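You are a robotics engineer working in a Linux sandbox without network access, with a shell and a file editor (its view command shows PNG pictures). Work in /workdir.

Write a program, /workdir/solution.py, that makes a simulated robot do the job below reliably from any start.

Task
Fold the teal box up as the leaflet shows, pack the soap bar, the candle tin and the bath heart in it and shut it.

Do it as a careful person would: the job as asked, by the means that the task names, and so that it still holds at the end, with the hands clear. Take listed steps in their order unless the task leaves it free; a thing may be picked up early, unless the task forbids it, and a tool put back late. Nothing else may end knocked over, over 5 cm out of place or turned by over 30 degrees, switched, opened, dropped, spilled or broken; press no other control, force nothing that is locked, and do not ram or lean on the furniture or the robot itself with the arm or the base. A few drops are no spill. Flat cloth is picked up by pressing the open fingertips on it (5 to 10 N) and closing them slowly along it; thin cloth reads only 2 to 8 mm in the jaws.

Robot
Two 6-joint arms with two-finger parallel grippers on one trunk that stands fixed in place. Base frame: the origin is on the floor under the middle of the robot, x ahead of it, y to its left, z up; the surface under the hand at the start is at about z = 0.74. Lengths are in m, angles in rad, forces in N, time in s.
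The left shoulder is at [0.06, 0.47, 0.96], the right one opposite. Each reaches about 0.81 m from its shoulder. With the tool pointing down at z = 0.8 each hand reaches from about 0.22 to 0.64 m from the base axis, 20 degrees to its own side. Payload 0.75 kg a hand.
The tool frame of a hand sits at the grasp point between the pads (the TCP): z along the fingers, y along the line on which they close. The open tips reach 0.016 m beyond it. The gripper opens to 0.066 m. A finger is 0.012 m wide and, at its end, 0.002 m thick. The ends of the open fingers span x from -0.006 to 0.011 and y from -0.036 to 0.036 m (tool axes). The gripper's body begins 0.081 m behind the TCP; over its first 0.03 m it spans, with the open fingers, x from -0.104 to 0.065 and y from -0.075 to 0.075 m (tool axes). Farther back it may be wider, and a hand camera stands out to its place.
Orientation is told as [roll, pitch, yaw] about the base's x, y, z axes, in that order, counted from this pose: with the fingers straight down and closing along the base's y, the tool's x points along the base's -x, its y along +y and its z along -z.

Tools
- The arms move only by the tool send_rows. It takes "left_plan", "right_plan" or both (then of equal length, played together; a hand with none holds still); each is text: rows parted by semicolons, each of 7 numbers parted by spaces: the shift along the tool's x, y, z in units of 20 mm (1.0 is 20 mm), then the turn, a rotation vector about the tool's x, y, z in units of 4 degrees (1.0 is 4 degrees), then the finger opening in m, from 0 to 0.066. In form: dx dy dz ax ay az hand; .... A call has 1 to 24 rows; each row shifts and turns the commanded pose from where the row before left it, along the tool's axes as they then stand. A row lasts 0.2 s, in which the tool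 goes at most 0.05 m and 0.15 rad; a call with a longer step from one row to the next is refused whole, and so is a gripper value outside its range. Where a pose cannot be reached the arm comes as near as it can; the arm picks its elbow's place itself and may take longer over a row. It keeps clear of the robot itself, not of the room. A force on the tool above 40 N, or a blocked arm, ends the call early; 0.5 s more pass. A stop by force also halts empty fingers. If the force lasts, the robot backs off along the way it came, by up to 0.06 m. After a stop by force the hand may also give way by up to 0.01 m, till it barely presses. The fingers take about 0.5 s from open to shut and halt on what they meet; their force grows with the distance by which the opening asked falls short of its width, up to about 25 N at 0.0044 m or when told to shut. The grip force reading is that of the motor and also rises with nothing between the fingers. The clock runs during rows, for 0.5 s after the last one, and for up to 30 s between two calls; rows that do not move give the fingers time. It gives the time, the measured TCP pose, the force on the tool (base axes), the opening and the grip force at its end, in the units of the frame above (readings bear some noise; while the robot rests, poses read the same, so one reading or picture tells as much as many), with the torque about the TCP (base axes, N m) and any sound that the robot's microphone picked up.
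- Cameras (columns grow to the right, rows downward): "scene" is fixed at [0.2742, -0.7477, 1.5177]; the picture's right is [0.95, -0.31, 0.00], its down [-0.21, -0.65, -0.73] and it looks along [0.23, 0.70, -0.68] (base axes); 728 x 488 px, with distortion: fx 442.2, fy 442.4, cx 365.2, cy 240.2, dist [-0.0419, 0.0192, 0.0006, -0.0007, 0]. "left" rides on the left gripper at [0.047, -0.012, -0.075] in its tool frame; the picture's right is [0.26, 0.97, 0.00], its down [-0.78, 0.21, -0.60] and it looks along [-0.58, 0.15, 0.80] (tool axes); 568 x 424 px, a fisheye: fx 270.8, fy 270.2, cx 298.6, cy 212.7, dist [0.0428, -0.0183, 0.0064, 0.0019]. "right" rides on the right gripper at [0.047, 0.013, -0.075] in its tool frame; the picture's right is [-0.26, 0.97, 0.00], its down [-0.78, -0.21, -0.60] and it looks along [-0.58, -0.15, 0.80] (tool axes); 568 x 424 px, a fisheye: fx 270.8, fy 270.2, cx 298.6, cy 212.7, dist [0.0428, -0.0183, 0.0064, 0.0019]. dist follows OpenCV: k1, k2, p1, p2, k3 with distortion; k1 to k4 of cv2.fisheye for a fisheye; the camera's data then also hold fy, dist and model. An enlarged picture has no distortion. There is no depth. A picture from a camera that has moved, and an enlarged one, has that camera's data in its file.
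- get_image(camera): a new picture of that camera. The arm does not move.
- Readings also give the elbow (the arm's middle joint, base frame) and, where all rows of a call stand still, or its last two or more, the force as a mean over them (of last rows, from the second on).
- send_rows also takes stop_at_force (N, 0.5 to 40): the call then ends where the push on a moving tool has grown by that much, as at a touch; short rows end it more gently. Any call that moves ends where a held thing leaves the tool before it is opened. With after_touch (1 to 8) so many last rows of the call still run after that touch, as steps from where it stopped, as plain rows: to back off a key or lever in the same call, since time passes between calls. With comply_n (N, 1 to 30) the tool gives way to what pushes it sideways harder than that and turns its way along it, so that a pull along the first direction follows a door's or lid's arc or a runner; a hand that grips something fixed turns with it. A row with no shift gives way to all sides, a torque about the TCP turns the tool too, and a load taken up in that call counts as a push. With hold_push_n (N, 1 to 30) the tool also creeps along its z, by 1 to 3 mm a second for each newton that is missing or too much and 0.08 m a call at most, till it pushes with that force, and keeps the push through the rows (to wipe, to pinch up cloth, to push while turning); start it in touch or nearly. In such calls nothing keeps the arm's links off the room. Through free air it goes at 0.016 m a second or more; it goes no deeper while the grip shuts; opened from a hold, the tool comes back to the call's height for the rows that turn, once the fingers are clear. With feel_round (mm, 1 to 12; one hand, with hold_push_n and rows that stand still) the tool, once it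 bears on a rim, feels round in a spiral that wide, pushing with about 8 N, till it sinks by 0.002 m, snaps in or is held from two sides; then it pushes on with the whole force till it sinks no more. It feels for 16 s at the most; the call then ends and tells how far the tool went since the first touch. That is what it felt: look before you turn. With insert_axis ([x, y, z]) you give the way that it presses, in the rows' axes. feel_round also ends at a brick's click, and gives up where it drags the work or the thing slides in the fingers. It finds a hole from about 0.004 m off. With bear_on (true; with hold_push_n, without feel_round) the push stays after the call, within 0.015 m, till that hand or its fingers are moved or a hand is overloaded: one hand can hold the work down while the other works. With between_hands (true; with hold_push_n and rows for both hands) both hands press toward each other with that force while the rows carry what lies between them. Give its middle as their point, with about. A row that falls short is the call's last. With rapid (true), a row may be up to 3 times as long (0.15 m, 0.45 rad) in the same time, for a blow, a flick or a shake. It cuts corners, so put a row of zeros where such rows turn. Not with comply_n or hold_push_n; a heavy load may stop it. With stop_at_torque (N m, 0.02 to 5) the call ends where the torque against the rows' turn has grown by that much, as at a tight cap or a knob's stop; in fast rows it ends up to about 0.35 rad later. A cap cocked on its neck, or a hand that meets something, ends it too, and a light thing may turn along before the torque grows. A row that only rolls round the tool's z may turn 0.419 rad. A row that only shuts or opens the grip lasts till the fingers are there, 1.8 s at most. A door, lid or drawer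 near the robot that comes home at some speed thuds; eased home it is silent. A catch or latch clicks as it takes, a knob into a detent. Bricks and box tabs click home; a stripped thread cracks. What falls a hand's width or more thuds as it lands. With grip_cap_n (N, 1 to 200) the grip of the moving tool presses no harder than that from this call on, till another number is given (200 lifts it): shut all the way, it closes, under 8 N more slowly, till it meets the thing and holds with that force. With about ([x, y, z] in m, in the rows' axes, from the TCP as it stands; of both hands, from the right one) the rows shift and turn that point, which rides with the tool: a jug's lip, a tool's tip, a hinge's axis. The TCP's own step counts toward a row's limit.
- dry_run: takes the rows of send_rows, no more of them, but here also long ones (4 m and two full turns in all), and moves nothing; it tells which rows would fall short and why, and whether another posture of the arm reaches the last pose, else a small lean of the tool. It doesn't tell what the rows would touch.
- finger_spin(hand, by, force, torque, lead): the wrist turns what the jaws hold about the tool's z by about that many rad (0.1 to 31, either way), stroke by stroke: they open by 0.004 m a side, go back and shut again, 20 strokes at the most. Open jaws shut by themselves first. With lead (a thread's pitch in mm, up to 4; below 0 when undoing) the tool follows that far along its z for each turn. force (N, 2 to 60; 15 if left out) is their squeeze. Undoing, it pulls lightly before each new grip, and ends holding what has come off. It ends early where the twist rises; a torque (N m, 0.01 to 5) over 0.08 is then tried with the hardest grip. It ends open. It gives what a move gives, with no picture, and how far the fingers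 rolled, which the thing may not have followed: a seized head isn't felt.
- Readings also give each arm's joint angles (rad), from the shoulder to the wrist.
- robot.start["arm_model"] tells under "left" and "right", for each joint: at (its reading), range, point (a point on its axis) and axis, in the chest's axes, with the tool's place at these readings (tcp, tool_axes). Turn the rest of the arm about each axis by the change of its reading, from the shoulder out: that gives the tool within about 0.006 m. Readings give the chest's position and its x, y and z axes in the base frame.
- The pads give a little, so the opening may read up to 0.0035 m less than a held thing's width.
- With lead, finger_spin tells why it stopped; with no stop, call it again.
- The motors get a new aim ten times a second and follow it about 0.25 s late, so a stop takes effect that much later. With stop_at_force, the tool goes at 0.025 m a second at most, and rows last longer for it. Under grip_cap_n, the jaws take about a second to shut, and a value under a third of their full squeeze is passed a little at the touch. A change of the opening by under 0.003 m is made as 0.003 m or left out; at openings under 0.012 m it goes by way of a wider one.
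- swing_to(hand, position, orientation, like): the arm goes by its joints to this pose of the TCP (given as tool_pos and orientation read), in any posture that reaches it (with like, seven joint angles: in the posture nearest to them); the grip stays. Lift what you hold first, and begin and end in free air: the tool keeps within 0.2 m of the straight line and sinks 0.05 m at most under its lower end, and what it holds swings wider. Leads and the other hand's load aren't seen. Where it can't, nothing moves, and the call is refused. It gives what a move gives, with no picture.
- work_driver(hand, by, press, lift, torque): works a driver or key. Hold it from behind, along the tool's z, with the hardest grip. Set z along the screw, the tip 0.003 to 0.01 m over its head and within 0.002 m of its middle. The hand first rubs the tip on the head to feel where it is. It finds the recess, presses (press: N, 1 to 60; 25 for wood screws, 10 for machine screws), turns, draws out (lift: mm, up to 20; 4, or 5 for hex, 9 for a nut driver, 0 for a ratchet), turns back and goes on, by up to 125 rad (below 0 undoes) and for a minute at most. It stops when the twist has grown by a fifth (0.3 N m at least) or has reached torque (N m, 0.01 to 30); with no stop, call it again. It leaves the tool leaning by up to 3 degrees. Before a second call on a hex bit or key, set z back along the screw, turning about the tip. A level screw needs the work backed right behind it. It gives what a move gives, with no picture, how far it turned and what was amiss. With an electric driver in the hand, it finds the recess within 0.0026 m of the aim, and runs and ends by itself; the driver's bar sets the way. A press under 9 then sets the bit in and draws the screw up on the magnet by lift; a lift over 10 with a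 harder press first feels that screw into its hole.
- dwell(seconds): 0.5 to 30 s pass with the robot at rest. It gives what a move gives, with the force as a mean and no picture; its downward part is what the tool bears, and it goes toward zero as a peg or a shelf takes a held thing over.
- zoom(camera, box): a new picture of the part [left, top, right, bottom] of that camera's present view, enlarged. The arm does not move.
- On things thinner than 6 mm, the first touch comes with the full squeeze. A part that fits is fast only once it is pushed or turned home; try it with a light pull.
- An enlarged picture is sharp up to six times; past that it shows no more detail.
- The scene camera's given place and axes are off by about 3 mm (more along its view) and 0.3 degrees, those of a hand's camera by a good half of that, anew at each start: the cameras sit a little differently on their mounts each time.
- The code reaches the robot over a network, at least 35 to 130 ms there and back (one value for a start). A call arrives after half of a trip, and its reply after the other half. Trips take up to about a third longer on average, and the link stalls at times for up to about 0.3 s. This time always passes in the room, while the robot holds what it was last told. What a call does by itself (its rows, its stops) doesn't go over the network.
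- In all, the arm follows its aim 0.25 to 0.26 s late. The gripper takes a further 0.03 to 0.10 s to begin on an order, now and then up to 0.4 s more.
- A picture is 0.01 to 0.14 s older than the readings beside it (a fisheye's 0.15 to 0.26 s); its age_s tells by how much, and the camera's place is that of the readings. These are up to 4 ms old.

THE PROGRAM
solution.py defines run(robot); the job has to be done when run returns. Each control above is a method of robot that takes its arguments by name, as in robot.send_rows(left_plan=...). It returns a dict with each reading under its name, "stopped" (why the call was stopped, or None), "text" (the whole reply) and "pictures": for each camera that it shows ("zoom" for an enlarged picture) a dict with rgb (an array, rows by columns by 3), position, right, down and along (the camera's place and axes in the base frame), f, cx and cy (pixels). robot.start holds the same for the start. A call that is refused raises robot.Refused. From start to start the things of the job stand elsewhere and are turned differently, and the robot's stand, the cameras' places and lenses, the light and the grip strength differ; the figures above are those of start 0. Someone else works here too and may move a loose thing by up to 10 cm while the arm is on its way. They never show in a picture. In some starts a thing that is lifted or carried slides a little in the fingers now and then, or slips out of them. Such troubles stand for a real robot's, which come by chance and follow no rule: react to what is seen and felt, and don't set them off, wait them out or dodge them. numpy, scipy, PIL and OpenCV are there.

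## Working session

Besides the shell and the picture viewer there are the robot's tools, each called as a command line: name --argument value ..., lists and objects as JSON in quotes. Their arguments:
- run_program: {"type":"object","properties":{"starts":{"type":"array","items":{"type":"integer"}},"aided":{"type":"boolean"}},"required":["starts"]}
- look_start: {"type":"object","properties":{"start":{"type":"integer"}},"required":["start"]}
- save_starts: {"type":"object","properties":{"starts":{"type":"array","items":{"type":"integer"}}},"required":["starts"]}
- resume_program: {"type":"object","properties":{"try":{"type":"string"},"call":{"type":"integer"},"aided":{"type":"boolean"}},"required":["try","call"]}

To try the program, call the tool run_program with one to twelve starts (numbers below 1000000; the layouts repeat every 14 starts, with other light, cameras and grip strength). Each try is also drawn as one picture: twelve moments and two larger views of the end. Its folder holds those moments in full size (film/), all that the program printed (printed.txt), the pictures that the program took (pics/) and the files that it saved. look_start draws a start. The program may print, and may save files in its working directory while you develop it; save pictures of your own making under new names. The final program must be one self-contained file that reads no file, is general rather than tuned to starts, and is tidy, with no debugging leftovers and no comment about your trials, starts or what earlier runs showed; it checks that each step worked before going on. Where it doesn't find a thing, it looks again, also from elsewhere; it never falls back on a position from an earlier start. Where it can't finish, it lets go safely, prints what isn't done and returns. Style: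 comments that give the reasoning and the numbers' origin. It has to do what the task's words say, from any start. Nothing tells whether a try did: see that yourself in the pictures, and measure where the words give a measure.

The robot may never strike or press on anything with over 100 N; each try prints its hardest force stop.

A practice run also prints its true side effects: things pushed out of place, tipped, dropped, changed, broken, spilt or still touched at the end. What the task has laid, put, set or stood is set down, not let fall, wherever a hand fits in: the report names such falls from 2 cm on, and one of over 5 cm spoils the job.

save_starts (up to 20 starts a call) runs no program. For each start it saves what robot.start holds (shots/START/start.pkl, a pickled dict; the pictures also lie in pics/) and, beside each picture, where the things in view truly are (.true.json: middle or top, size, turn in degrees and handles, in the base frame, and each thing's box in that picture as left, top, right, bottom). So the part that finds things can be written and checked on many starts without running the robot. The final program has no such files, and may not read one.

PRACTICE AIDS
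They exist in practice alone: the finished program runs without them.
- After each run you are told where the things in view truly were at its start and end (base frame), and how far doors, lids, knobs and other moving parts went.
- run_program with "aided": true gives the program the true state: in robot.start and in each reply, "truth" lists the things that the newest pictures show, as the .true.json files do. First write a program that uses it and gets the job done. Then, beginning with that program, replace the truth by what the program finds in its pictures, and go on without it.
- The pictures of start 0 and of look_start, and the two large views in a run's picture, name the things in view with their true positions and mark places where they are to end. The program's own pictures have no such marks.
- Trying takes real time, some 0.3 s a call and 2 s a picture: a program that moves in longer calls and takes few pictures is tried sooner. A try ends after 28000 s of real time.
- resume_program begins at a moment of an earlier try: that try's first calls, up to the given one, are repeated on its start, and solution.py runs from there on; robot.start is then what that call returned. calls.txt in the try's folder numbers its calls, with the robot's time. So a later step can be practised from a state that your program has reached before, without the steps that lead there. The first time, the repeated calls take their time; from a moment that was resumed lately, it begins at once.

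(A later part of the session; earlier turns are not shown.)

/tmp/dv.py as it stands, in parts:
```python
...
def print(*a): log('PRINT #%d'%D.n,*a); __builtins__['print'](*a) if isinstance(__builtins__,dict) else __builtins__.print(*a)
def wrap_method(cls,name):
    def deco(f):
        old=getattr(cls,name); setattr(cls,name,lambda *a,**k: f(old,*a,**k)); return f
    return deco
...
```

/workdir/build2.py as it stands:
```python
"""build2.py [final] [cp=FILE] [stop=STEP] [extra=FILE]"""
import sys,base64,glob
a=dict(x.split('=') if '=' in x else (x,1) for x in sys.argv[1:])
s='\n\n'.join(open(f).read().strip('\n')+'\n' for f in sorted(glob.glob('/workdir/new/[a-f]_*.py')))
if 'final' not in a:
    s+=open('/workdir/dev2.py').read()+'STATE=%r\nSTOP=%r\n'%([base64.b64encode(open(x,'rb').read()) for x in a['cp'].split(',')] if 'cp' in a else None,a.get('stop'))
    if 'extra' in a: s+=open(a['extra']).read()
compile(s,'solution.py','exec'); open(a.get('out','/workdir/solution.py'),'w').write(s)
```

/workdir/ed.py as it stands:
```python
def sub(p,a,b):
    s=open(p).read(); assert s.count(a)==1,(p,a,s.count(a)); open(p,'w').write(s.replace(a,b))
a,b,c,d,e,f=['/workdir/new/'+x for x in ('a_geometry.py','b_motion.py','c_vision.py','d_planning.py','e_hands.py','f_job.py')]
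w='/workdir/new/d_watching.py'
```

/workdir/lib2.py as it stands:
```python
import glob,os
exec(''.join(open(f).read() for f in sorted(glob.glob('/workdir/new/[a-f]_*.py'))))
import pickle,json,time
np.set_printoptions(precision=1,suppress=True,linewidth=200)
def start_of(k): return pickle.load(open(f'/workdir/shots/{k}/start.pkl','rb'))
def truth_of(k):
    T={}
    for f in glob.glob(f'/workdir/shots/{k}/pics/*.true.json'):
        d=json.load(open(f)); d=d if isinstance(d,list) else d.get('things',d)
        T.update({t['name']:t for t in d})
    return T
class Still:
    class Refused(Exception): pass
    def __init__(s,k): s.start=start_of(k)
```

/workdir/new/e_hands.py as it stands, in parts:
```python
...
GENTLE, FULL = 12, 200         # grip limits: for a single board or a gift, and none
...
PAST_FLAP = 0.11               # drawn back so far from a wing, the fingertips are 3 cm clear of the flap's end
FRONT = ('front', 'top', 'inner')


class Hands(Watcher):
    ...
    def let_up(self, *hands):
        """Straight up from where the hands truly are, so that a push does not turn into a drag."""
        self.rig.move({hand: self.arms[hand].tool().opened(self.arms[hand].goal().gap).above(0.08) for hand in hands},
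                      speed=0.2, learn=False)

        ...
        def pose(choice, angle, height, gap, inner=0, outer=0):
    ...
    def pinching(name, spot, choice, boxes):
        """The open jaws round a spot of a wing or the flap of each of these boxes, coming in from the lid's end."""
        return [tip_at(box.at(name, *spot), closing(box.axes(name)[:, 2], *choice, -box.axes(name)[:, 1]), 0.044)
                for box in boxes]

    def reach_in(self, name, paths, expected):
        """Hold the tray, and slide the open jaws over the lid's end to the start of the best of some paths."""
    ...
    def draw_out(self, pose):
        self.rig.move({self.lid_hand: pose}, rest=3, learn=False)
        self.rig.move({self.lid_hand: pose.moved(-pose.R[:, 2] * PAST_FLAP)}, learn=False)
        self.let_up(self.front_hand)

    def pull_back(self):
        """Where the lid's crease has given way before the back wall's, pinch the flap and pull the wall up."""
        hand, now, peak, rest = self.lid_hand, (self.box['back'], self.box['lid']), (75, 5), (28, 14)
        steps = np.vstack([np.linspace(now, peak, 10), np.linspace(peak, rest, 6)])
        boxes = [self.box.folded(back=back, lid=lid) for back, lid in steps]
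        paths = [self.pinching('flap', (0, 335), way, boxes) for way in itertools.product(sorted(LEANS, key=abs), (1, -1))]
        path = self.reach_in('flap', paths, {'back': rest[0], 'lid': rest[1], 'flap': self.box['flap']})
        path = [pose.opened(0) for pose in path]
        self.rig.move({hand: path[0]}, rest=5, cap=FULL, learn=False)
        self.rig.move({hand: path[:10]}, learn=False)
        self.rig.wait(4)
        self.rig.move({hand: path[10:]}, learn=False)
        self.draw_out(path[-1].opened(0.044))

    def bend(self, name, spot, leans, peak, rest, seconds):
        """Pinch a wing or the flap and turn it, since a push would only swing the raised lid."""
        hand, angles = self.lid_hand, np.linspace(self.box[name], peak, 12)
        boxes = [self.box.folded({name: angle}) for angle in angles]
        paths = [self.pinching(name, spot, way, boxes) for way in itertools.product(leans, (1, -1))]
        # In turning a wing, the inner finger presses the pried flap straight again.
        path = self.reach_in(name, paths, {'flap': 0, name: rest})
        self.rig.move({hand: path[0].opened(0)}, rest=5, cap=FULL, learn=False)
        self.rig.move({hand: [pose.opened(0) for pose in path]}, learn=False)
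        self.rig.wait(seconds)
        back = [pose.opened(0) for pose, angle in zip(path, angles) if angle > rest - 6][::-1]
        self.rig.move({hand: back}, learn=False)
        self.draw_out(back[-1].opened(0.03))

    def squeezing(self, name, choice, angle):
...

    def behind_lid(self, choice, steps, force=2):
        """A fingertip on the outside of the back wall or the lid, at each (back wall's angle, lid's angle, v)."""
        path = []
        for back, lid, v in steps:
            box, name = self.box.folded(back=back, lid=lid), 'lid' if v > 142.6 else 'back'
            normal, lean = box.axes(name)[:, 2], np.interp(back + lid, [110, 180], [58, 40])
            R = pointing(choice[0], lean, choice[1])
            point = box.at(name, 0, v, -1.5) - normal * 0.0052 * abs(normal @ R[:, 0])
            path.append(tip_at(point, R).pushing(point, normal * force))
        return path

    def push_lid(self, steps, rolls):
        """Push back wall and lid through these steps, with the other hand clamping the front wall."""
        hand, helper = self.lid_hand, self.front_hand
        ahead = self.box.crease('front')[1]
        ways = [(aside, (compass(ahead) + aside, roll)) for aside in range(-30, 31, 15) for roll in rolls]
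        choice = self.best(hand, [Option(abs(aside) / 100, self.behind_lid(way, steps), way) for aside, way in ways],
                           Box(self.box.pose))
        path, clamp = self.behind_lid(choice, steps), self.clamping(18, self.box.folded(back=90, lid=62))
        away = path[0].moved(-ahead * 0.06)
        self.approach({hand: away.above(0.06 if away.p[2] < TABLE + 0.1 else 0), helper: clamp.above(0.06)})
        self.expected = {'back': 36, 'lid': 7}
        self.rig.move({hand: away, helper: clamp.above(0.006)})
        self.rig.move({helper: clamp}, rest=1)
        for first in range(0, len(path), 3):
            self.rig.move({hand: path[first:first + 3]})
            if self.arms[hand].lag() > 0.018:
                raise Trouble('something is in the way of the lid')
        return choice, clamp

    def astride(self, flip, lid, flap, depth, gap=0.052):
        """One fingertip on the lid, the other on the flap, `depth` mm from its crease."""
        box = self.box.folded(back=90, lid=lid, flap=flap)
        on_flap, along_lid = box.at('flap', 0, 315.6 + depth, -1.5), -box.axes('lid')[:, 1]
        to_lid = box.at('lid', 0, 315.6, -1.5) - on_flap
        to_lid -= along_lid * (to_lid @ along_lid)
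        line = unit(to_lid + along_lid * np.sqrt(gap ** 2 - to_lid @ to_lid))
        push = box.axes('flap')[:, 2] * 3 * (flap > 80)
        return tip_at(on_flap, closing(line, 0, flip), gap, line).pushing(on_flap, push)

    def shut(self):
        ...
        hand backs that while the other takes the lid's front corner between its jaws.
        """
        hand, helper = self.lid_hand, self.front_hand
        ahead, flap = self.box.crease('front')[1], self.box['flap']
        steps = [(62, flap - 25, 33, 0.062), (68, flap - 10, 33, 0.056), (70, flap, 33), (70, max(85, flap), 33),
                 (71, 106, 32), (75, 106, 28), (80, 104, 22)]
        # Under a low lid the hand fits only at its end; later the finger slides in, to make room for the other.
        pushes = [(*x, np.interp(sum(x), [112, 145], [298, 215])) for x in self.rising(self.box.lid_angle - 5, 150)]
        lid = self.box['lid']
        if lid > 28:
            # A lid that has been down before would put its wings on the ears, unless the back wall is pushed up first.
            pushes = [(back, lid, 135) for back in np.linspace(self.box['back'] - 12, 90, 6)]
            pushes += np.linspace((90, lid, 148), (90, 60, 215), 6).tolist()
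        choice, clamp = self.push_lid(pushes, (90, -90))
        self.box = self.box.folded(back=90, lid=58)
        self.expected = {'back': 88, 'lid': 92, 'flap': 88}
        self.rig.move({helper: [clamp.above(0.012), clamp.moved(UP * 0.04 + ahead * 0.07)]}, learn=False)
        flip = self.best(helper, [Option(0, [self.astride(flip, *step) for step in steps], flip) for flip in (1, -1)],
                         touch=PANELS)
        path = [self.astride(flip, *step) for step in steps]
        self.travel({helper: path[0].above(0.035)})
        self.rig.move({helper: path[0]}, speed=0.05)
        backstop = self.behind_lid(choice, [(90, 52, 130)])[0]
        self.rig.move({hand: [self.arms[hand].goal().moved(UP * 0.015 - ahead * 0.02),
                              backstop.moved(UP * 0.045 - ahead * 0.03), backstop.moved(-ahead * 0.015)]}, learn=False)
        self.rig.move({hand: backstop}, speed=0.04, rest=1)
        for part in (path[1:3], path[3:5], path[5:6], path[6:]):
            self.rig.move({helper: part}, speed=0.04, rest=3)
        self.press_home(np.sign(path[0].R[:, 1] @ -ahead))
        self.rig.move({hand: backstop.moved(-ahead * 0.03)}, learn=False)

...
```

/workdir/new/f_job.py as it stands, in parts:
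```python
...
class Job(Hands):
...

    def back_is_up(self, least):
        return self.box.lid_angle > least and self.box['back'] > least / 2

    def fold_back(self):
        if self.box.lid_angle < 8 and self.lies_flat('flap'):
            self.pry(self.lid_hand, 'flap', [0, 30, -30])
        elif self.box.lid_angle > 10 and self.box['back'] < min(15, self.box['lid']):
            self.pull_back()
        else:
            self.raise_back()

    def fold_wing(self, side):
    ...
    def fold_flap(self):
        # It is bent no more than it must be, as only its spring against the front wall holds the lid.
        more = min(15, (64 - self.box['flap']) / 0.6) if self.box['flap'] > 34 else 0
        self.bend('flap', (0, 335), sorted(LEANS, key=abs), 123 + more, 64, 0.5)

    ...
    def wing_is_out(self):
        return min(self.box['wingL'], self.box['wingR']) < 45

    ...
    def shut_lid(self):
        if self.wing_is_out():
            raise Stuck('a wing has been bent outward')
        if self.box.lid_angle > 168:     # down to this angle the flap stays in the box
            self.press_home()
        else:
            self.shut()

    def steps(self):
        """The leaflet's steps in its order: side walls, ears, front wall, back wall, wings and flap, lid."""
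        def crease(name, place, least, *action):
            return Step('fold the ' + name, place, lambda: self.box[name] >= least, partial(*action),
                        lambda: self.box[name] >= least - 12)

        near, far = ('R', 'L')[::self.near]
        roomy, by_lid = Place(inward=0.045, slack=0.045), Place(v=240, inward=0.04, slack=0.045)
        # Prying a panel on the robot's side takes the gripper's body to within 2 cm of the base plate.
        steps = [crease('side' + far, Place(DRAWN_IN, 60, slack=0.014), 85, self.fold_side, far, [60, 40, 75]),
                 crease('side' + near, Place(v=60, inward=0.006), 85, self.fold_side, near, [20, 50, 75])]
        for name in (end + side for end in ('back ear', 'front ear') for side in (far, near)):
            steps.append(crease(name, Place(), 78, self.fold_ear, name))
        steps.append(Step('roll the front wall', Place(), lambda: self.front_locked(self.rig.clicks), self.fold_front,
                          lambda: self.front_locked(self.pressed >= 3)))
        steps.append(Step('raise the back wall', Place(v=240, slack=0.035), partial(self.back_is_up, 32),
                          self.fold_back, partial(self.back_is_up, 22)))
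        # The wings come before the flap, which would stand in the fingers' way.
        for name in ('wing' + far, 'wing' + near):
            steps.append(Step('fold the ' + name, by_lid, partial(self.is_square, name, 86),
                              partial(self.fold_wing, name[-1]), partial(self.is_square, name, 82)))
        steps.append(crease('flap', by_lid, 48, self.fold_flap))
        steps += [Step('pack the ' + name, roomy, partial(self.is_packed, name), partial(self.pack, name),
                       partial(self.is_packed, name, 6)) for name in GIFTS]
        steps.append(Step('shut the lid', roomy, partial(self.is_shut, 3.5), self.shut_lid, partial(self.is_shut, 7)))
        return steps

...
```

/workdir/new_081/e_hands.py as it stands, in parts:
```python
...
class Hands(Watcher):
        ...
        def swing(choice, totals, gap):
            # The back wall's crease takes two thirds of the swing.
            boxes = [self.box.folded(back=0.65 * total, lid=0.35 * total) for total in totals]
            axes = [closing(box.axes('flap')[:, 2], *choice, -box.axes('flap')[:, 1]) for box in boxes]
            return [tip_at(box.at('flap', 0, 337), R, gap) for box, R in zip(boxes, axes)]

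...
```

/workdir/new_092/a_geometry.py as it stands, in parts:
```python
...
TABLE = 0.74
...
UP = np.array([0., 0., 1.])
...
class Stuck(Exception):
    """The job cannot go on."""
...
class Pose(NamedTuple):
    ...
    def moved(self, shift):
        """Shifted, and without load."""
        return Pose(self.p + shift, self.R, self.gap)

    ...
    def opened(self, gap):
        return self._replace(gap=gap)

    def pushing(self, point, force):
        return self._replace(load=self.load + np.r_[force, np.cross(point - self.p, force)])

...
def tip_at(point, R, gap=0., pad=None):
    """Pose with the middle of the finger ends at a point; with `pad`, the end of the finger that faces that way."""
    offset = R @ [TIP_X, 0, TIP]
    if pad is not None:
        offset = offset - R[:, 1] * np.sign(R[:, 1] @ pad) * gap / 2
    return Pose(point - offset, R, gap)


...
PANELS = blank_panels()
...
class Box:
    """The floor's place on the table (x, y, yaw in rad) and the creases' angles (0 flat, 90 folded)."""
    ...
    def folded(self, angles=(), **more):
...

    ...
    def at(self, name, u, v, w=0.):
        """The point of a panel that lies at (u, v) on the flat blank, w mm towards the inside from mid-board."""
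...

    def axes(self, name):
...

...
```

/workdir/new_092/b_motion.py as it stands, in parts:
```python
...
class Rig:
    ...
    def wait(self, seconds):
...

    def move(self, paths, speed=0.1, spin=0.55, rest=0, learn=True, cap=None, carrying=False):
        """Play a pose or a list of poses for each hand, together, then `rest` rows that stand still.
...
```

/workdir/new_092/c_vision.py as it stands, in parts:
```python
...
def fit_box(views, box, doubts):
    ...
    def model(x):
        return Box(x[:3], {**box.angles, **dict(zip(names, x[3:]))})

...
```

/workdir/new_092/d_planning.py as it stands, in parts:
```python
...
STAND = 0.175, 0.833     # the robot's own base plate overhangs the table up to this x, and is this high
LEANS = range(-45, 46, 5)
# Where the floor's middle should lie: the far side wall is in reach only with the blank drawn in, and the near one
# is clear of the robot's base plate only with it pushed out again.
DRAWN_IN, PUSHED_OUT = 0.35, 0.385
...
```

```bash
cd /workdir && awk '/== #466/,/look #522/' runs/096_start235/moves.txt | cut -c1-215; awk '/shut the lid/,0' runs/091_start217/moves.txt | cut -c1-180 | head -14; cat exp/k1.py
```

```text
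== #466 shut the lid shut_lid
#467 travel:1321 | l uvz [ -1 325 110] err [-1 -2  1] F [0 0 1] w 0.0 sq 24 | r uvz [  2 -77 118] err [2 0 2] F [ 0 -1  2] w 0.0 sq 25
   #468 wrongness 0.000 approach:1482
#469 push_lid:1972 | l uvz [ -1 327 110] err [-1  0  0] F [ 0 -1  1] w 0.0 sq 25 | r uvz [  3 -77  64] err [3 0 3] F [-2 -1  0] w 0.0 sq 25 back 16 lid 23
#470 push_lid:1973 | r uvz [  0 -78  55] err [ 0 -1  0] F [-3 -4 21] w 0.0 sq 25 back 16 lid 23
#471 push_lid:1975 | l uvz [ -1 220 160] err [-1  0  0] F [-1  0 -3] w 0.0 sq 25 back 26 lid 33
#472 push_lid:1975 | l uvz [ -2 121 203] err [-2  1 -1] F [-3  2  0] w 0.0 sq 25 back 40 lid 53
#473 push_lid:1975 | l uvz [ 11  33 188] err [10  7 13] F [-6 13 12] w 0.0 sq 25 back 50 lid 68
   #474 stop: stopped in row 4 (left hand): the force on the tool passed its limit at 46 N (the readings are from after the stop); the commanded
#474 push_lid:1975 | l uvz [ 22  27 175] err [0 0 0] F [ 1  0 -1] w 0.0 sq 0 back 50 lid 67
== PRINT #474 Backing off: stopped in row 4 (left hand): the force on the tool passed its limit at 46 N (the readings are from after the stop); the commanded pose is now the measured one.
#475 back_off:2397 | l uvz [ 25  27 174] err [ 2  1 -1] F [ 3 -2  0] w 0.0 sq 1 | r uvz [  4 -84  48] err [ 0  0 -1] F [ 1 -1  1] w 0.0 sq 25 back 50 lid 67
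#476 back_off:2401 | l uvz [ 18  76 229] err [-1  0  1] F [ 3 -3 -1] w 0.0 sq 0 | r uvz [  -2 -134   93] err [-6  1 -8] F [ 3  2 -3] w 0.0 sq 25 back 18 lid 31
#477 travel:1321 | l uvz [-16 419 294] err [-3  0  0] F [ 2 -1  1] w 65.9 sq 0 | r uvz [ -29 -174  234] err [ -6   1 -10] F [ 1 -1 -1] w 65.9 sq 0 back 16 lid 27
==   look #479 1215s (395,-69,-6.4) w0.002 e(-5,3,0.3) back 18/16 lid 26/27 soap(423,-49)e7 candle(357,-40)e5 bath(375,-101)e8
   cpu 1.7
== #479 shut the lid shut_lid
#480 travel:1321 | l uvz [ -4 311 120] err [-4 -8 -1] F [ 0 -1  1] w 0.0 sq 24 | r uvz [ -2 -76 113] err [-2  1 -3] F [1 1 1] w 0.0 sq 25
   #481 wrongness 0.000 approach:1482
#482 push_lid:1972 | l uvz [ -2 317 120] err [-2 -2 -1] F [ 0  0 -1] w 0.0 sq 25 | r uvz [  1 -76  62] err [1 1 0] F [-2 -1  2] w 0.0 sq 25 back 16 lid 27
#483 push_lid:1973 | r uvz [ -1 -76  55] err [-1  1 -1] F [-4 -3 23] w 0.0 sq 25 back 16 lid 27
#484 push_lid:1975 | l uvz [ -1 208 169] err [-1 -3  1] F [-1  0 -2] w 0.0 sq 25 back 27 lid 37
#485 push_lid:1975 | l uvz [ -2 110 207] err [-2 -2  3] F [-2  2  0] w 0.0 sq 25 back 40 lid 56
#486 push_lid:1975 | l uvz [  1  21 188] err [ 0 -4 16] F [-4  6  9] w 0.0 sq 25 back 42 lid 74
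   #487 stop: stopped in row 5 (left hand): the force on the tool passed its limit at 45 N (the readings are from after the stop); the commanded
#487 push_lid:1975 | l uvz [  5   9 191] err [0 0 0] F [ 0 -1  1] w 0.0 sq 0 back 40 lid 69
== PRINT #487 Backing off: stopped in row 5 (left hand): the force on the tool passed its limit at 45 N (the readings are from after the stop); the commanded pose is now the measured one.
#488 back_off:2397 | l uvz [  5  10 189] err [ 0  1 -2] F [-2  2  2] w 0.0 sq 0 | r uvz [  0 -75  55] err [1 0 0] F [0 0 2] w 0.0 sq 25 back 38 lid 71
#489 back_off:2401 | l uvz [  7  64 232] err [  6   5 -12] F [ 3 -2  0] w 0.0 sq 0 | r uvz [  -2 -125  103] err [-2  2 -4] F [ 2  2 -1] w 0.0 sq 24 back 20 lid 34
#490 travel:1321 | l uvz [-83 451 293] err [3 6 0] F [3 0 1] w 65.9 sq 0 | r uvz [ -19 -146  240] err [ 0  0 -3] F [ 0  0 -2] w 65.9 sq 0 back 20 lid 34
==   look #492 1238s (395,-69,-6.4) w0.003 e(-5,3,0.4) back 25/20 lid 29/34
   cpu 1.7
== #492 shut the lid shut_lid
==    plan push_lid:1966 l table=-0.11 box=-0.21
   route approach:1480 lack 1.6 legs 2
#493 travel:1321 | l uvz [-58 420 215] err [-1  2 -4] F [0 0 1] w 33.1 sq 0 | r uvz [  -1 -209  218] err [-1  1  0] F [4 1 0] w 33.1 sq 0
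#494 travel:1321 | l uvz [ -2 192  67] err [-2 -2 -2] F [1 1 1] w 0.0 sq 25 | r uvz [  1 -78 116] err [ 1 -1  0] F [2 0 2] w 0.0 sq 23
==    #495 wrongness 0.009 approach:1482
#496 push_lid:1972 | l uvz [  5 196  17] err [5 2 8] F [-10   8  20] w 0.0 sq 25 | r uvz [  1 -75  62] err [1 1 1] F [-2 -1  2] w 0.0 sq 23 back 1 lid 36
#497 push_lid:1973 | r uvz [ -2 -79  50] err [-2 -2 -6] F [-4 -1 19] w 0.0 sq 22 back 1 lid 36
#498 push_lid:1975 | l uvz [ 27 139  45] err [28 12 15] F [ 2  9 11] w 0.0 sq 25 back -0 lid 51
#499 push_lid:1975 | l uvz [-2 88 52] err [-3 -5  7] F [-2  3  1] w 0.0 sq 25 back 19 lid 59
#500 push_lid:1975 | l uvz [-4 73 64] err [ -4   2 -13] F [0 2 0] w 0.0 sq 25 back 35 lid 55
#501 push_lid:1975 | l uvz [ 6 43 81] err [ 7 12 -9] F [-6 15  7] w 0.0 sq 25 back 47 lid 70
#502 shut:2010 | r uvz [   0 -145   94] err [ 0  2 -1] F [ 2  0 -2] w 0.0 sq 23 back 29 lid 53 flap 66
   route shut:2014 lack -3.5 legs 3
#503 travel:1321 | r uvz [  -1 -146  170] err [-1  1  0] F [-2  0 -2] w 0.0 sq 23 back 29 lid 53 flap 66
#505 travel:1321 | r uvz [  1 -65 161] err [ 0 -2 -3] F [-2 -3 -1] w 61.6 sq 0 back 29 lid 53 flap 66
#506 travel:1321 | r uvz [  0 -64 155] err [ 0 -1 -4] F [2 4 0] w 61.6 sq 0 back 29 lid 53 flap 66
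#507 shut:2015 | r uvz [  3 -66 128] err [ 2 -3  3] F [ 0 -3  3] w 61.2 sq 0 back 26 lid 56 flap 82
#508 shut:2017 | l uvz [ -2 108  34] err [-2  0 -6] F [-2  2  1] w 0.0 sq 25 back 25 lid 56 flap 83
#509 shut:2019 | l uvz [-6 88 35] err [-7 -5 -5] F [-3  3  1] w 0.0 sq 25 back 25 lid 56 flap 83
#510 shut:2021 | r uvz [  0 -71  95] err [ 0 -1 -2] F [ 2  3 -1] w 53.6 sq 0 back 17 lid 41 flap 66
#511 shut:2021 | r uvz [ -3 -45  88] err [-2  6  2] F [-4 -3  0] w 53.6 sq 0 back 17 lid 41 flap 66
#512 shut:2021 | r uvz [ -2 -46  80] err [-1  6  2] F [-2 -3  0] w 53.6 sq 0 back 17 lid 41 flap 66
#513 shut:2021 | r uvz [ -3 -48  70] err [-2  6  2] F [-2 -2  2] w 53.6 sq 0 back 17 lid 41 flap 66
#514 press_home:2039 | r uvz [ -1 -64  55] err [-1 -3 -5] F [-3 -3  0] w 53.6 sq 0 back 17 lid 41 flap 66
#515 press_home:2041 | r uvz [ -6 -71  37] err [ -7  -9 -18] F [1 0 1] w 53.6 sq 0 back 17 lid 41 flap 66
#517 press_home:2046 | r uvz [  -5 -141  106] err [1 1 0] F [ 2  2 -2] w 53.6 sq 0 back 17 lid 41 flap 66
#518 shut:2023 | l uvz [ -2 123  32] err [-2  0 -8] F [ 3 -2 -2] w 0.0 sq 25 back 14 lid 34 flap 66
#519 park:1328 | l uvz [ -3 124  86] err [ -3   1 -10] F [ 1 -1 -2] w 0.0 sq 25 back 14 lid 34 flap 66
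#520 travel:1321 | l uvz [-83 443 293] err [ 2 -1 -1] F [3 0 1] w 65.9 sq 0 | r uvz [ -21 -146  245] err [-2  1  1] F [-1  1 -1] w 65.9 sq 0 back 14 lid 34 flap 66
==   look #522 1305s (392,-187,-7.0) w0.007 e(-4,2,0.0) back 4/14 lid 61/34 flap 305 soap(420,-167)e9 candle(354,-157)e6 bath(371,-219)e10
== #426 shut the lid shut_lid
#427 travel:1322 | r uvz [  1 320 119] err [-1  1  0] F [1 0 1] w 0.0 sq 22 | l uvz [ -3 -78 117] err [3 1 2] F [ 0 -1  1] w 0.0 sq 20
   #428 wrongness 0.000 approach:1483
#429 push_lid:1958 | r uvz [  0 320 119] err [0 0 1] F [-2  1  1] w 0.0 sq 22 | l uvz [ -2 -74  64] err [ 2 -3  2] F [-2  2  2] w 0.0 sq 20
#430 push_lid:1959 | l uvz [  2 -77  55] err [-2  0 -1] F [-5  3 22] w 0.0 sq 20
#431 push_lid:1961 | r uvz [  1 212 167] err [-1  1  1] F [-1 -1 -1] w 0.0 sq 22
#432 push_lid:1961 | r uvz [  2 112 202] err [-2  1 -3] F [-2 -2  0] w 0.0 sq 22
#433 push_lid:1961 | r uvz [  1  26 166] err [-1 -1 -6] F [-3 -3  2] w 0.0 sq 22
#434 push_lid:1961 | r uvz [ 1 30 83] err [-1 -1 -7] F [-2 -3  2] w 0.0 sq 22
#435 shut:1996 | l uvz [  -2 -148   95] err [ 2  1 -1] F [ 3 -1 -2] w 0.0 sq 20
   route shut:2000 lack -5.0 legs 3
#436 travel:1322 | l uvz [   1 -148  168] err [-1  1 -1] F [-1  0 -1] w 0.0 sq 20
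#438 travel:1322 | l uvz [  1 -63 161] err [-1  1 -3] F [-3  3  0] w 62.3 sq 0
#439 travel:1322 | l uvz [ -1 -63 157] err [ 1  0 -1] F [-3  4 -1] w 62.3 sq 0
@wrap_method(Rig,'wait')
def _(old,self,seconds):
    old(self,seconds)
    if D.job.locked and not D.job.packed:
        now={}
        for c in ('scene',D.job.front_hand,D.job.lid_hand): self.picture(c); now.update(D.now)
        log('   held #%d'%D.n,' '.join('%s %.0f'%(short(n),now[n]) for n in ('back','lid','flap','wingL','wingR') if n in now),'F',self.arms[D.job.lid_hand].force,'w %.1f'%(self.arms[D.job.lid_hand].width*1000))
@wrap_method(Job,'attempt')
def _(old,self,action,*a):
    if max([v for k,v in self.count.items() if 'wing' in str(k) or 'flap' in str(k)]+[self.count['raise the back wall']-1])>5: raise SystemExit
    old(self,action,*a)
```

```bash
cd /workdir && diff <(cat new_081/e_hands.py new_081/f_job.py) <(cat new_085/e_hands.py new_085/f_job.py) | grep '^<' | cut -c1-130 | head -120
```

```text
<         """The pad of the outer finger behind a panel at each of these angles, the jaws open."""
<             # Towards the end a side wall needs more force, as it carries its ears down on to the blank.
<             force = np.interp(angle, [110, 142, 158], [5, 11, 20]) if 'side' in name else 5
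<         """Fold a pried panel over to `peak`, from where it springs back to about `rest`."""
<         # A wing has to stay just past square, or it lands on the side wall; a second's hold sees to that.
<         self.rig.move({hand: path}, speed=0.06, rest=6 if 'wing' in name else 2)
<         if 'side' in name:
<             self.expected.update({end + name[-1]: -40 for end in ('front ear', 'back ear')})
<             # The ears resist, so go by the angle that the finger has truly reached.
<             for more in range(3, 19, 3):
<                 offset, force = self.arms[hand].tip(-out) - crease, np.linalg.norm(self.arms[hand].force)
<                 if np.degrees(np.arctan2(offset[2], offset @ out)) > peak + 6 or force > 28:
<                     break
<                 self.rig.move({hand: self.sweeping(name, choice, [peak + more])}, speed=0.03, rest=1)
<             self.rig.wait(4)     # held for a while, a crease keeps about 8 degrees more
<     def lift_lid(self):
<         """Pinch the flap and swing the lid up once, so that it stays high enough for a finger to get under it."""
<         hand, helper = self.lid_hand, self.front_hand
<         def swing(choice, totals, gap):
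<             # The back wall's crease takes two thirds of the swing.
<             boxes = [self.box.folded(back=0.65 * total, lid=0.35 * total) for total in totals]
<             axes = [closing(box.axes('flap')[:, 2], *choice, -box.axes('flap')[:, 1]) for box in boxes]
<             return [tip_at(box.at('flap', 0, 337), R, gap) for box, R in zip(boxes, axes)]
<         start, peak = self.box.lid_angle, 60
<         options = [Option(abs(lean) / 60, swing((lean, flip), (start, peak / 2, peak), 0.03), (lean, flip))
<         choice, held = self.best_pair(hand, options, self.holds(helper, [('floor', 0, v) for v in (20, 0, -20)]),
<                                       None, ('flap',))
<         first, hold = swing(choice, [start], 0.03)[0], self.holding(*held)
<         self.approach({hand: first.moved(-first.R[:, 2] * 0.05), helper: hold.above(0.08)})
<         self.expected = {'back': 12, 'lid': 0}
<         self.rig.move({hand: first, helper: hold.above(0.003)})
<         self.rig.move({hand: first, helper: hold})
<         self.rig.move({hand: first.opened(0)}, rest=5, cap=GENTLE)
<         self.rig.move({hand: swing(choice, np.linspace(start + 5, peak, 8), 0)}, rest=4, learn=False)
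<         self.rig.move({hand: swing(choice, np.linspace(peak - 8, 20, 5), 0)}, learn=False)
<         last = swing(choice, [20], 0.04)[0]
<         self.rig.move({hand: last}, rest=3, cap=FULL, learn=False)
<         self.rig.move({hand: last.moved(-last.R[:, 2] * 0.05)}, learn=False)
<     @staticmethod
<     def rising(start, end):
<         """Steps between two angles of the lid to the table: the back wall rises first, then the lid tips over."""
<         totals = np.linspace(start, end, 12)
<         backs = np.interp(totals, [0, 55, 110], [0, 36, 90])
<         # Under a low lid the hand fits only at its end; later the finger slides in, to make room for the other.
<         return list(zip(backs, totals - backs, np.interp(totals, [112, 145], [298, 215])))
< 
<     def raise_back(self):
<         choice, _ = self.push_lid(self.rising(self.box.lid_angle - 5, 112), (0, 90, -90))
<         self.rig.wait(4)
<         back = self.behind_lid(choice, self.rising(105, 45), 0)
<         self.rig.move({self.lid_hand: back + [back[-1].moved(self.box.axes('floor')[:, 1] * 0.05)]}, learn=False)
<         self.let_up(self.front_hand)
< 
<         pushes, lid = self.rising(self.box.lid_angle - 5, 150), self.box['lid']
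<     def fold_panel(self, name, pry_at, sweep_at, spots, peak, rest):
<         if self.lifted[name] < 3 and self.box[name] < (12 if self.lifted[name] else 40):
<             self.sweep(name, sweep_at, spots, min(peak + more, 150 if 'side' in name else 174), rest)
<         # A finger fits under the lid once its end is 35 mm high.
<         if self.box.at('lid', 0, 315)[2] < TABLE + 0.035:
<             self.lift_lid()
<         """The leaflet's steps. Wings and flap get their creases while the lid still lies on the table."""
<         def crease(name, place, least, action):
<             return Step('fold the ' + name, place, lambda: self.box[name] >= least, action,
<         def panel(name, place, least, *how):
<             return crease(name, place, least, partial(self.fold_panel, name, *how))
< 
<         inward, roomy = {'R': -1, 'L': 1}, Place(inward=0.045, slack=0.045)
<         sides = (far, Place(DRAWN_IN, 60, slack=0.014), [60, 40, 75]), (near, Place(v=60, inward=0.006), [20, 50, 75])
<         steps = []
<         for side, place, pry_at in sides:
<             spots = [('floor', 45 * inward[side], v) for v in (-20, -50)]
<             steps.append(panel('side' + side, place, 85, pry_at, [20, 40], spots, 142, 93))
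<             steps.append(crease(name, Place(), 78, partial(self.fold_ear, name)))
<         for side, place in ((near, Place(v=240, inward=0.02, slack=0.035)), (far, Place(slack=0.035))):
<             spots = [('lid', 40 * inward[side], 160), ('lid', 0, 160), ('back', 0, 120)]
<             steps.append(panel('wing' + side, place, 86, [10, 30], [0], spots, 172, 94))
<         # The flap is bent no more than it must be, as only its spring against the front wall holds the lid.
<         steps.append(panel('flap', roomy, 48, [0, 30, -30], [0], [('lid', 0, 160), ('back', 0, 120)], 123, 64))
<         steps.append(Step('raise the back wall', Place(slack=0.035), lambda: self.box.lid_angle > 28,
<                           self.fold_back, lambda: self.box.lid_angle > 15))
```

```bash
cd /workdir && cat > /tmp/h2.py <<'EOF'
from lib2 import *
o=PANELS['wingR'].outline; pts=np.vstack([np.linspace(a,b,20) for a,b in zip(o,np.roll(o,-1,0))])*1000
for back in range(20,91,10):
    hit=[]
    for lid in range(20,100,2):
        b=Box([0,0,0],dict(back=back,lid=lid,wingR=90))
        P=np.array([b.at('wingR',*p[:2]) for p in pts]); P=np.c_[P[:,1],P[:,2]-TABLE].astype(np.float32)*1000
        if max(cv2.pointPolygonTest(P,(89.8,z),True) for z in np.arange(5,50.1,2.5))>0: hit.append(lid)
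    print(back,hit[:1],hit[-1:])
EOF
PYTHONPATH=.:$PYTHONPATH python3 /tmp/h2.py; grep -h -A1 "shut the lid" runs/0[6-9]*/log.txt | grep -o "back [-0-9/]* lid [-0-9/]*" | awk '{split($2,a,"/"); if (a[1]<75) print}' | tr '\n' ';'
```

```text
20 [88] [98]
30 [82] [98]
40 [76] [98]
50 [68] [98]
60 [64] [98]
70 [60] [98]
80 [66] [98]
90 [] []
back 43 lid 53/45;back 39 lid 53/42;back 42 lid 50/43;back 39 lid 60;back 1/13 lid 56/33;back -25/3 lid 47/8;
```

```bash
cd /workdir && cat > /tmp/p.py <<'EOF'
from ed import *
sub(f, """    def back_is_up(self, least):
        return self.box.lid_angle > least and self.box['back'] > least / 2

""", """    def back_is_up(self, least):
        return self.box['back'] > least and self.box.lid_angle > least + 5

""")
sub(f, """            self.pull_back()
""", """            self.pull_back()
        elif self.lid_is_limp():
            self.push_back()
""")
sub(f, "partial(self.back_is_up, 32)", "partial(self.back_is_up, 27)")
sub(f, "partial(self.back_is_up, 22)", "partial(self.back_is_up, 17)")
sub(f, """        if self.wing_is_out():
            raise Stuck('a wing has been bent outward')
""", """        if self.wing_is_out() or self.box.lid_angle < 20:
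            raise Stuck('the lid or a wing has been bent back')
""")
sub(c, """        return Box(x[:3], {**box.angles, **dict(zip(names, x[3:]))})""",
       """        return Box(x[:3], {**box.angles, **dict(zip(names, np.clip(x[3:], -80, 175)))})""")
sub(e, """        hand, now, peak, rest = self.lid_hand, (self.box['back'], self.box['lid']), (75, 5), (28, 14)
        steps = np.vstack([np.linspace(now, peak, 10), np.linspace(peak, rest, 6)])
        boxes = [self.box.folded(back=back, lid=lid) for back, lid in steps]
        paths = [self.pinching('flap', (0, 335), way, boxes) for way in itertools.product(sorted(LEANS, key=abs), (1, -1))]
        path = self.reach_in('flap', paths, {'back': rest[0], 'lid': rest[1], 'flap': self.box['flap']})
        path = [pose.opened(0) for pose in path]
        self.rig.move({hand: path[0]}, rest=5, cap=FULL, learn=False)
        self.rig.move({hand: path[:10]}, learn=False)
        self.rig.wait(4)
        self.rig.move({hand: path[10:]}, learn=False)
        self.draw_out(path[-1].opened(0.044))
""", """        now, peak, rest = (self.box['back'], self.box['lid']), (75, 5), (20, 23)
        steps = np.vstack([np.linspace(now, peak, 10), np.linspace(peak, rest, 6)])
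        boxes = [self.box.folded(back=back, lid=lid) for back, lid in steps]
        paths = [self.pinching('flap', FLAP_GRIP, way, boxes) for way in itertools.product(UPRIGHT_FIRST, (1, -1))]
        path = self.reach_in('flap', paths, {'back': rest[0], 'lid': rest[1], 'flap': self.box['flap']})
        self.swing(path[:10], 4, path[10:])
""")
sub(e, """        self.rig.move({hand: path[0].opened(0)}, rest=5, cap=FULL, learn=False)
        self.rig.move({hand: [pose.opened(0) for pose in path]}, learn=False)
        self.rig.wait(seconds)
        back = [pose.opened(0) for pose, angle in zip(path, angles) if angle > rest - 6][::-1]
        self.rig.move({hand: back}, learn=False)
        self.draw_out(back[-1].opened(0.03))
""", """        self.swing(path, seconds, [pose for pose, angle in zip(path, angles) if angle > rest - 6][::-1])
""")
sub(e, "        hand, angles = self.lid_hand, np.linspace(self.box[name], peak, 12)\n", "        angles = np.linspace(self.box[name], peak, 12)\n")
sub(e, '''    def pull_back(self):''', '''    def swing(self, there, seconds, back):
        """Close the jaws, take the board along a path, hold it there, bring it back and let go."""
        hand = self.lid_hand
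        self.rig.move({hand: there[0].opened(0)}, rest=5, cap=FULL, learn=False)
        self.rig.move({hand: [pose.opened(0) for pose in there]}, learn=False)
        self.rig.wait(seconds)
        self.rig.move({hand: [pose.opened(0) for pose in back]}, learn=False)
        self.draw_out(back[-1].opened(0.03))

    def pull_back(self):''')
sub(e, "FRONT = ('front', 'top', 'inner')\n", "FLAP_GRIP = 0, 335             # the flap's middle\nFRONT = ('front', 'top', 'inner')\n")
sub(d, "LEANS = range(-45, 46, 5)\n", "LEANS = range(-45, 46, 5)\nUPRIGHT_FIRST = sorted(LEANS, key=abs)\n")
sub(f, "self.bend('flap', (0, 335), sorted(LEANS, key=abs), ", "self.bend('flap', FLAP_GRIP, UPRIGHT_FIRST, ")
sub(e, "def behind_lid(self, choice, steps, force=2):", "def behind_lid(self, choice, steps, on_wall=7):")
sub(e, "path.append(tip_at(point, R).pushing(point, normal * force))", "path.append(tip_at(point, R).pushing(point, normal * (2 if name == 'lid' else on_wall)))")
sub(e, "[(90, 52, 130)])[0]", "[(90, 52, 130)], on_wall=2)[0]")
sub(e, "def push_lid(self, steps, rolls):", "def push_lid(self, steps):")
sub(e, "for aside in range(-30, 31, 15) for roll in rolls]\n        choice", "for aside in range(-30, 31, 15) for roll in (90, -90)]\n        choice")
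sub(e, "        self.expected = {'back': 36, 'lid': 7}\n        self.rig.move({hand: away", "        self.expected = {'back': 36, 'lid': self.box['lid']}\n        self.rig.move({hand: away")
sub(e, '''    def astride(self, flip''', '''    def lid_is_limp(self):
        """Once it has been bent, the lid's crease gives way more easily than the back wall's."""
        return self.box['lid'] > 16

    def uprighting(self):
        """Steps that push the back wall itself upright, for which the hand needs the lid at 80 degrees."""
        now = np.array([self.box['back'], self.box['lid'], 298])
        back, lid, _ = steep = now + max(0, 80 - self.box.lid_angle) * np.array([0.4, 0.6, 0])
        steps = [*np.linspace(now - [2, 3, 0], steep, 4), (back - 3, lid, 220), (back - 8, lid, 160)]
        return steps * bool(self.box.lid_angle < 80) + list(np.linspace((back - 10, lid, 135), (90, now[1], 135), 6))

    def push_back(self):
        steps = self.uprighting()
        choice, _ = self.push_lid(steps)
        self.rig.wait(4)
        back = self.behind_lid(choice, [(angle, 0, 135) for angle in (80, 65, 50)], on_wall=0)
        away = back[-1].moved(self.box.axes('floor')[:, 1] * 0.15 + UP * 0.07)
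        self.rig.move({self.lid_hand: back + [away]}, learn=False)
        self.let_up(self.front_hand)

    def astride(self, flip''')
sub(e, """        lid = self.box['lid']
        if lid > 28:
            # A lid that has been down before would put its wings on the ears, unless the back wall is pushed up first.
            pushes = [(back, lid, 135) for back in np.linspace(self.box['back'] - 12, 90, 6)]
            pushes += np.linspace((90, lid, 148), (90, 60, 215), 6).tolist()
        choice, clamp = self.push_lid(pushes, (90, -90))
""", """        if self.lid_is_limp():     # it would tip over too early and put its wings on the ears
            pushes = [*self.uprighting(), *np.linspace((90, self.box['lid'], 148), (90, 60, 215), 6)]
        choice, clamp = self.push_lid(pushes)
""")
EOF
PYTHONPATH=. python3 /tmp/p.py; cat > exp/k3.py <<'EOF'
@wrap_method(Job,'attempt')
def _(old,self,action,*a):
    if self.count['shut the lid']>2 or self.count['raise the back wall']>7: raise SystemExit
    old(self,action,*a)
def patch(job): job.count.clear()
EOF
python3 build2.py cp=runs/095_start235/cp0303.pkl extra=exp/k3.py
```

```text
(no output)
```

resume_program --try "095_start235" --call 349 --aided true

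```text
start 235: the program ran to its end; ended at 1310 s after 212 calls; force stops 0; side effects: none; picture: runs/097_start235/film.png
truly, at the start (base frame, m): teal box middle [0.44, -0.056, 0.741], turned -7.0 degrees; soap bar middle [0.328, 0.366, 0.752], turned -107.0 degrees; teal box inside top [0.441, -0.054, 0.743], turned -7.0 degrees; candle tin middle [0.587, -0.309, 0.753], turned 100.0 degrees; bath heart middle [0.482, 0.382, 0.751], turned 118.0 degrees; teal box left lid wing middle [0.369, 0.188, 0.741], turned to 0.0 degrees (shut 90.0, open 0.0); teal box left side middle [0.329, -0.042, 0.741], turned to 0.0 degrees (shut 90.0, open 0.0); teal box lid middle [0.469, 0.171, 0.741], turned to 0.0 degrees (shut 90.0, open 0.0); teal box left front ear middle [0.314, -0.159, 0.741], turned to -0.0 degrees (shut 90.0, open 0.0); teal box lid flap middle [0.483, 0.278, 0.741], turned to 0.0 degrees (shut 90.0, open 0.0); teal box left back ear middle [0.344, 0.074, 0.741], turned to 0.0 degrees (shut 90.0, open 0.0); teal box front wall middle [0.426, -0.172, 0.741], turned to -0.0 degrees (shut 90.0, open 0.0); teal box back wall middle [0.455, 0.06, 0.741], turned to -0.0 degrees (shut 90.0, open 0.0); teal box wall top middle [0.422, -0.201, 0.741], turned to -0.0 degrees (shut 90.0, open 0.0); teal box inner wall middle [0.418, -0.229, 0.741], turned to 0.0 degrees (shut 90.0, open 0.0); teal box right lid wing middle [0.571, 0.162, 0.741], turned to 0.0 degrees (shut 90.0, open 0.0)
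truly, at the end (base frame, m): teal box wall top middle [0.382, -0.133, 0.792], turned to 94.0 degrees (shut 90.0, open 0.0); teal box front wall middle [0.382, -0.136, 0.767], turned to 89.5 degrees (shut 90.0, open 0.0); teal box lid flap middle [0.382, -0.124, 0.77], turned to 86.7 degrees (shut 90.0, open 0.0); teal box inner wall middle [0.382, -0.129, 0.767], turned to 85.2 degrees (shut 90.0, open 0.0); teal box lid middle [0.376, -0.037, 0.792], turned to 93.0 degrees (shut 90.0, open 0.0); teal box left lid wing middle [0.294, -0.046, 0.772], turned to 88.0 degrees (shut 90.0, open 0.0); teal box left side middle [0.29, -0.05, 0.767], turned to 89.8 degrees (shut 90.0, open 0.0); teal box right side middle [0.463, -0.039, 0.767], turned to 89.8 degrees (shut 90.0, open 0.0); teal box back wall middle [0.37, 0.048, 0.767], turned to 87.6 degrees (shut 90.0, open 0.0)
truly, parts that move: teal box left lid wing turns from 90 (shut) to 0 (open) degrees: 0 at the start, 0 to 165.7 on the way, 88 at the end; teal box left side turns from 90 (shut) to 0 (open) degrees: 0 at the start, 0 to 89.8 on the way, 89.8 at the end; teal box lid turns from 90 (shut) to 0 (open) degrees: 0 at the start, 0 to 93 on the way, 93 at the end; teal box left front ear turns from 90 (shut) to 0 (open) degrees: -0 at the start, -0 to 89.6 on the way, 89.6 at the end; teal box lid flap turns from 90 (shut) to 0 (open) degrees: 0 at the start, -18.6 to 116.9 on the way, 86.7 at the end; teal box left back ear turns from 90 (shut) to 0 (open) degrees: 0 at the start, 0 to 94.3 on the way, 89.8 at the end; teal box front wall turns from 90 (shut) to 0 (open) degrees: -0 at the start, -0 to 90.5 on the way, 89.5 at the end; teal box back wall turns from 90 (shut) to 0 (open) degrees: -0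 at the start, -0 to 90.6 on the way, 87.6 at the end
done
```

```bash
cd /workdir && cat runs/097_start235/log.txt | cut -c1-200; awk '/look #321/,/fold the wingR/' runs/097_start235/moves.txt | cut -c1-180;  awk '/shut the lid/,0' runs/097_start235/moves.txt | cut -c1-180 | head -40
```

```text
#303 raise the back wall fold_back
  look #321 868s (386,-31,1.6) w0.001 e(-5,2,0.1) back 18/16 lid 23/25 flap 20/20 candle(583,-305)e6 soap(325,567)e7 bath(580,375)e11
#321 raise the back wall fold_back
  look #337 916s (384,-33,1.4) w0.001 e(-5,3,0.2) back 45/41 lid 23/28
#337 fold the wingR 
  look #355 960s (383,-35,1.3) w0.002 e(-5,3,0.4) flap -5/-3 wR 72/73
#355 fold the wingR 
  look #370 999s (378,-38,1.2) w0.001 e(-5,3,0.4) wR 95/95
#370 fold the wingL 
  look #388 1042s (379,-39,0.9) w0.005 e(-5,3,0.3) flap -8/-3 wL 76/74
#388 fold the wingL 
  look #403 1080s (379,-39,0.5) w0.001 e(-5,3,0.2) back 49/40 lid 19/28 wL 97/95
#403 fold the flap 
   plan reach_in:1893 l bent_wrist=0.12 box=-0.62
  look #421 1122s (378,-40,0.3) w0.005 e(-5,3,0.3) flap 71/63 wL 89/86
#421 pack the soap bar 
   route set_down:2187 lack 15.7 legs 2
  look #442 1159s (370,-39,4.8) w0.001 e(-5,3,0.8) flap 73/63 candle(583,-304)e6 bath(578,375)e14 soap(404,-14)e6
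#442 pack the candle tin 
  look #462 1198s (371,-39,4.4) w0.002 e(-5,3,0.5) flap 72/63 bath(580,375)e11 soap(405,-14)e6 candle(327,-17)e6
#462 pack the bath heart 
  look #484 1240s (371,-39,4.6) w0.001 e(-5,3,0.6) back 49/42 lid 19/26 flap 73/63 soap(405,-14)e6 candle(327,-18)e6 bath(357,-76)e9
#484 shut the lid shut_lid
  look #515 1310s (371,-42,4.0) w0.000 e(-5,2,0.3) back 88/88 lid 89/93 flap 88/87
PRINT #515 done
end #515 1310 s {}
==   look #321 868s (386,-31,1.6) w0.001 e(-5,2,0.1) back 18/16 lid 23/25 flap 20/20 candle(583,-305)e6 soap(325,567)e7 bath(580,375)e11
   cpu 10.1
== #321 raise the back wall fold_back
   plan push_lid:1967 l box=0.30
#323 travel:1322 | l uvz [ -1 327 105] err [-1  0  0] F [0 0 1] w 0.0 sq 23 | r uvz [  0 -77 117] err [0 0 1] F [0 0 2] w 0.0 sq 25
   #324 wrongness 0.000 approach:1483
#325 push_lid:1973 | l uvz [ -2 327 104] err [-2  0 -1] F [1 0 2] w 0.0 sq 23 | r uvz [  1 -76  63] err [1 1 1] F [-2 -2  1] w 0.0 sq 25 back 16 lid 25
#326 push_lid:1974 | r uvz [  0 -77  55] err [0 0 0] F [-7 -4 22] w 0.0 sq 25 back 16 lid 25
#327 push_lid:1976 | l uvz [ -1 203 165] err [-1  0  0] F [-1  0 -3] w 0.0 sq 22 back 29 lid 36
#328 push_lid:1976 | l uvz [ -1 145  41] err [-1  1  1] F [-2  1  2] w 0.0 sq 23 back 30 lid 40
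#329 push_lid:1976 | l uvz [  5 122  40] err [5 2 6] F [ 0  6 -1] w 0.0 sq 22 back 53 lid 28
#330 push_lid:1976 | l uvz [ 2 92 52] err [ 2 -1  6] F [2 2 1] w 0.0 sq 22 back 90 lid 29
#332 push_back:1998 | l uvz [ -1 272 105] err [-1  1  1] F [ 3  0 -2] w 0.0 sq 22 back 42 lid 28
#333 let_up:1519 | r uvz [  1 -77 134] err [ 1  0 -1] F [-1  0 -2] w 0.0 sq 25 back 41 lid 28
#335 travel:1322 | l uvz [-14 415 294] err [-1  1  0] F [ 0  0 -1] w 65.9 sq 0 | r uvz [ -34 -181  243] err [-3 -1 -1] F [ 0 -1 -1] w 65.9 sq 0 back 41 lid 28
==   look #337 916s (384,-33,1.4) w0.001 e(-5,3,0.2) back 45/41 lid 23/28
   cpu 4.6
== #337 fold the wingR 
== #484 shut the lid shut_lid
#485 travel:1322 | l uvz [ -2 257 178] err [-1 -1  1] F [1 1 1] w 0.0 sq 26 | r uvz [ -1 -74 119] err [-1  3  3] F [1 0 1] w 0.0 sq 25
   #486 wrongness 0.000 approach:1483
#487 push_lid:1973 | l uvz [ -2 257 176] err [-2 -1  0] F [-2  0  1] w 0.0 sq 25 | r uvz [  2 -75  62] err [1 2 1] F [-2 -1  2] w 0.0 sq 25 back 42 lid 26
#488 push_lid:1974 | r uvz [  0 -77  55] err [ 0  0 -1] F [-6 -2 23] w 0.0 sq 24 back 42 lid 26
#489 push_lid:1976 | l uvz [ -2 165 194] err [-2 -1  3] F [-3  2  0] w 0.0 sq 25 back 47 lid 29
#490 push_lid:1976 | l uvz [  0 132  59] err [ 0 -2  4] F [-2  2  1] w 0.0 sq 26 back 47 lid 30
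#491 push_lid:1976 | l uvz [ -3 105  51] err [-2 -8 11] F [-1  2 -2] w 0.0 sq 25 back 75 lid 30
#492 push_lid:1976 | l uvz [-2 89 53] err [-2 -4  8] F [-8 13  9] w 0.0 sq 25 back 91 lid 36
#493 push_lid:1976 | l uvz [-1 76 76] err [-1  2 -4] F [ 0  1 -2] w 0.0 sq 25 back 88 lid 37
#494 push_lid:1976 | l uvz [ 2 33 88] err [ 2  3 -2] F [-2  5  2] w 0.0 sq 25 back 90 lid 58
#495 shut:2028 | r uvz [   0 -146   94] err [ 0  1 -1] F [ 3  1 -2] w 0.0 sq 25 back 90 lid 58 flap 63
   route shut:2032 lack -4.6 legs 3
#496 travel:1322 | r uvz [   0 -147  166] err [ 0  0 -3] F [-1  1 -2] w 0.0 sq 25 back 90 lid 58 flap 63
#498 travel:1322 | r uvz [  4 -64 165] err [ 4 -2  1] F [-2 -4  0] w 63.0 sq 0 back 90 lid 58 flap 63
#499 travel:1322 | r uvz [  1 -62 158] err [1 0 1] F [1 0 1] w 63.0 sq 0 back 90 lid 58 flap 63
#500 shut:2033 | r uvz [  0 -61 123] err [0 1 2] F [0 0 2] w 63.0 sq 0 back 90 lid 60 flap 63
#501 shut:2035 | l uvz [  1 109  42] err [0 1 2] F [-2  1  2] w 0.0 sq 24 back 90 lid 60 flap 63
#502 shut:2037 | l uvz [-2 91 44] err [-2 -2  4] F [-2  2  2] w 0.0 sq 24 back 90 lid 60 flap 63
#503 shut:2039 | r uvz [  0 -68  92] err [ 0 -1 -2] F [3 2 0] w 52.2 sq 0 back 90 lid 71 flap 73
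#504 shut:2039 | r uvz [  1 -49  87] err [1 2 1] F [-3 -6  2] w 52.6 sq 1 back 89 lid 72 flap 112
#505 shut:2039 | r uvz [  2 -48  81] err [1 4 4] F [-1 -4  2] w 52.2 sq 1 back 89 lid 74 flap 114
#506 shut:2039 | r uvz [  2 -52  72] err [2 2 4] F [-2 -4  2] w 52.6 sq 2 back 89 lid 78 flap 108
#507 press_home:2057 | r uvz [  0 -61  57] err [ 0  0 -3] F [-3 -2  0] w 52.2 sq 0 back 90 lid 88 flap 92
#508 press_home:2059 | r uvz [ -1 -62  53] err [-1  0 -2] F [ 0  3 18] w 51.8 sq 0 back 89 lid 92 flap 88
#510 press_home:2064 | r uvz [   1 -132  122] err [ 2  0 -1] F [ 3  2 -1] w 51.8 sq 0 back 88 lid 92 flap 88
#511 shut:2041 | l uvz [  2 124  40] err [2 1 0] F [ 2 -3 -1] w 0.0 sq 24 back 88 lid 93 flap 87
#512 park:1329 | l uvz [  1 125  95] err [ 0  2 -1] F [ 2 -1 -1] w 0.0 sq 26 back 88 lid 93 flap 87
#513 travel:1322 | l uvz [ 23 422 294] err [-1  2  1] F [-2 -1 -2] w 65.9 sq 0 | r uvz [ -27 -172  244] err [-2  0  0] F [2 3 1] w 64.1 sq 0 back 88 lid 93 flap 87
==   look #515 1310s (371,-42,4.0) w0.000 e(-5,2,0.3) back 88/88 lid 89/93 flap 88/87
   cpu 2.4
== PRINT #515 done
== end #515 1310 s {}
```

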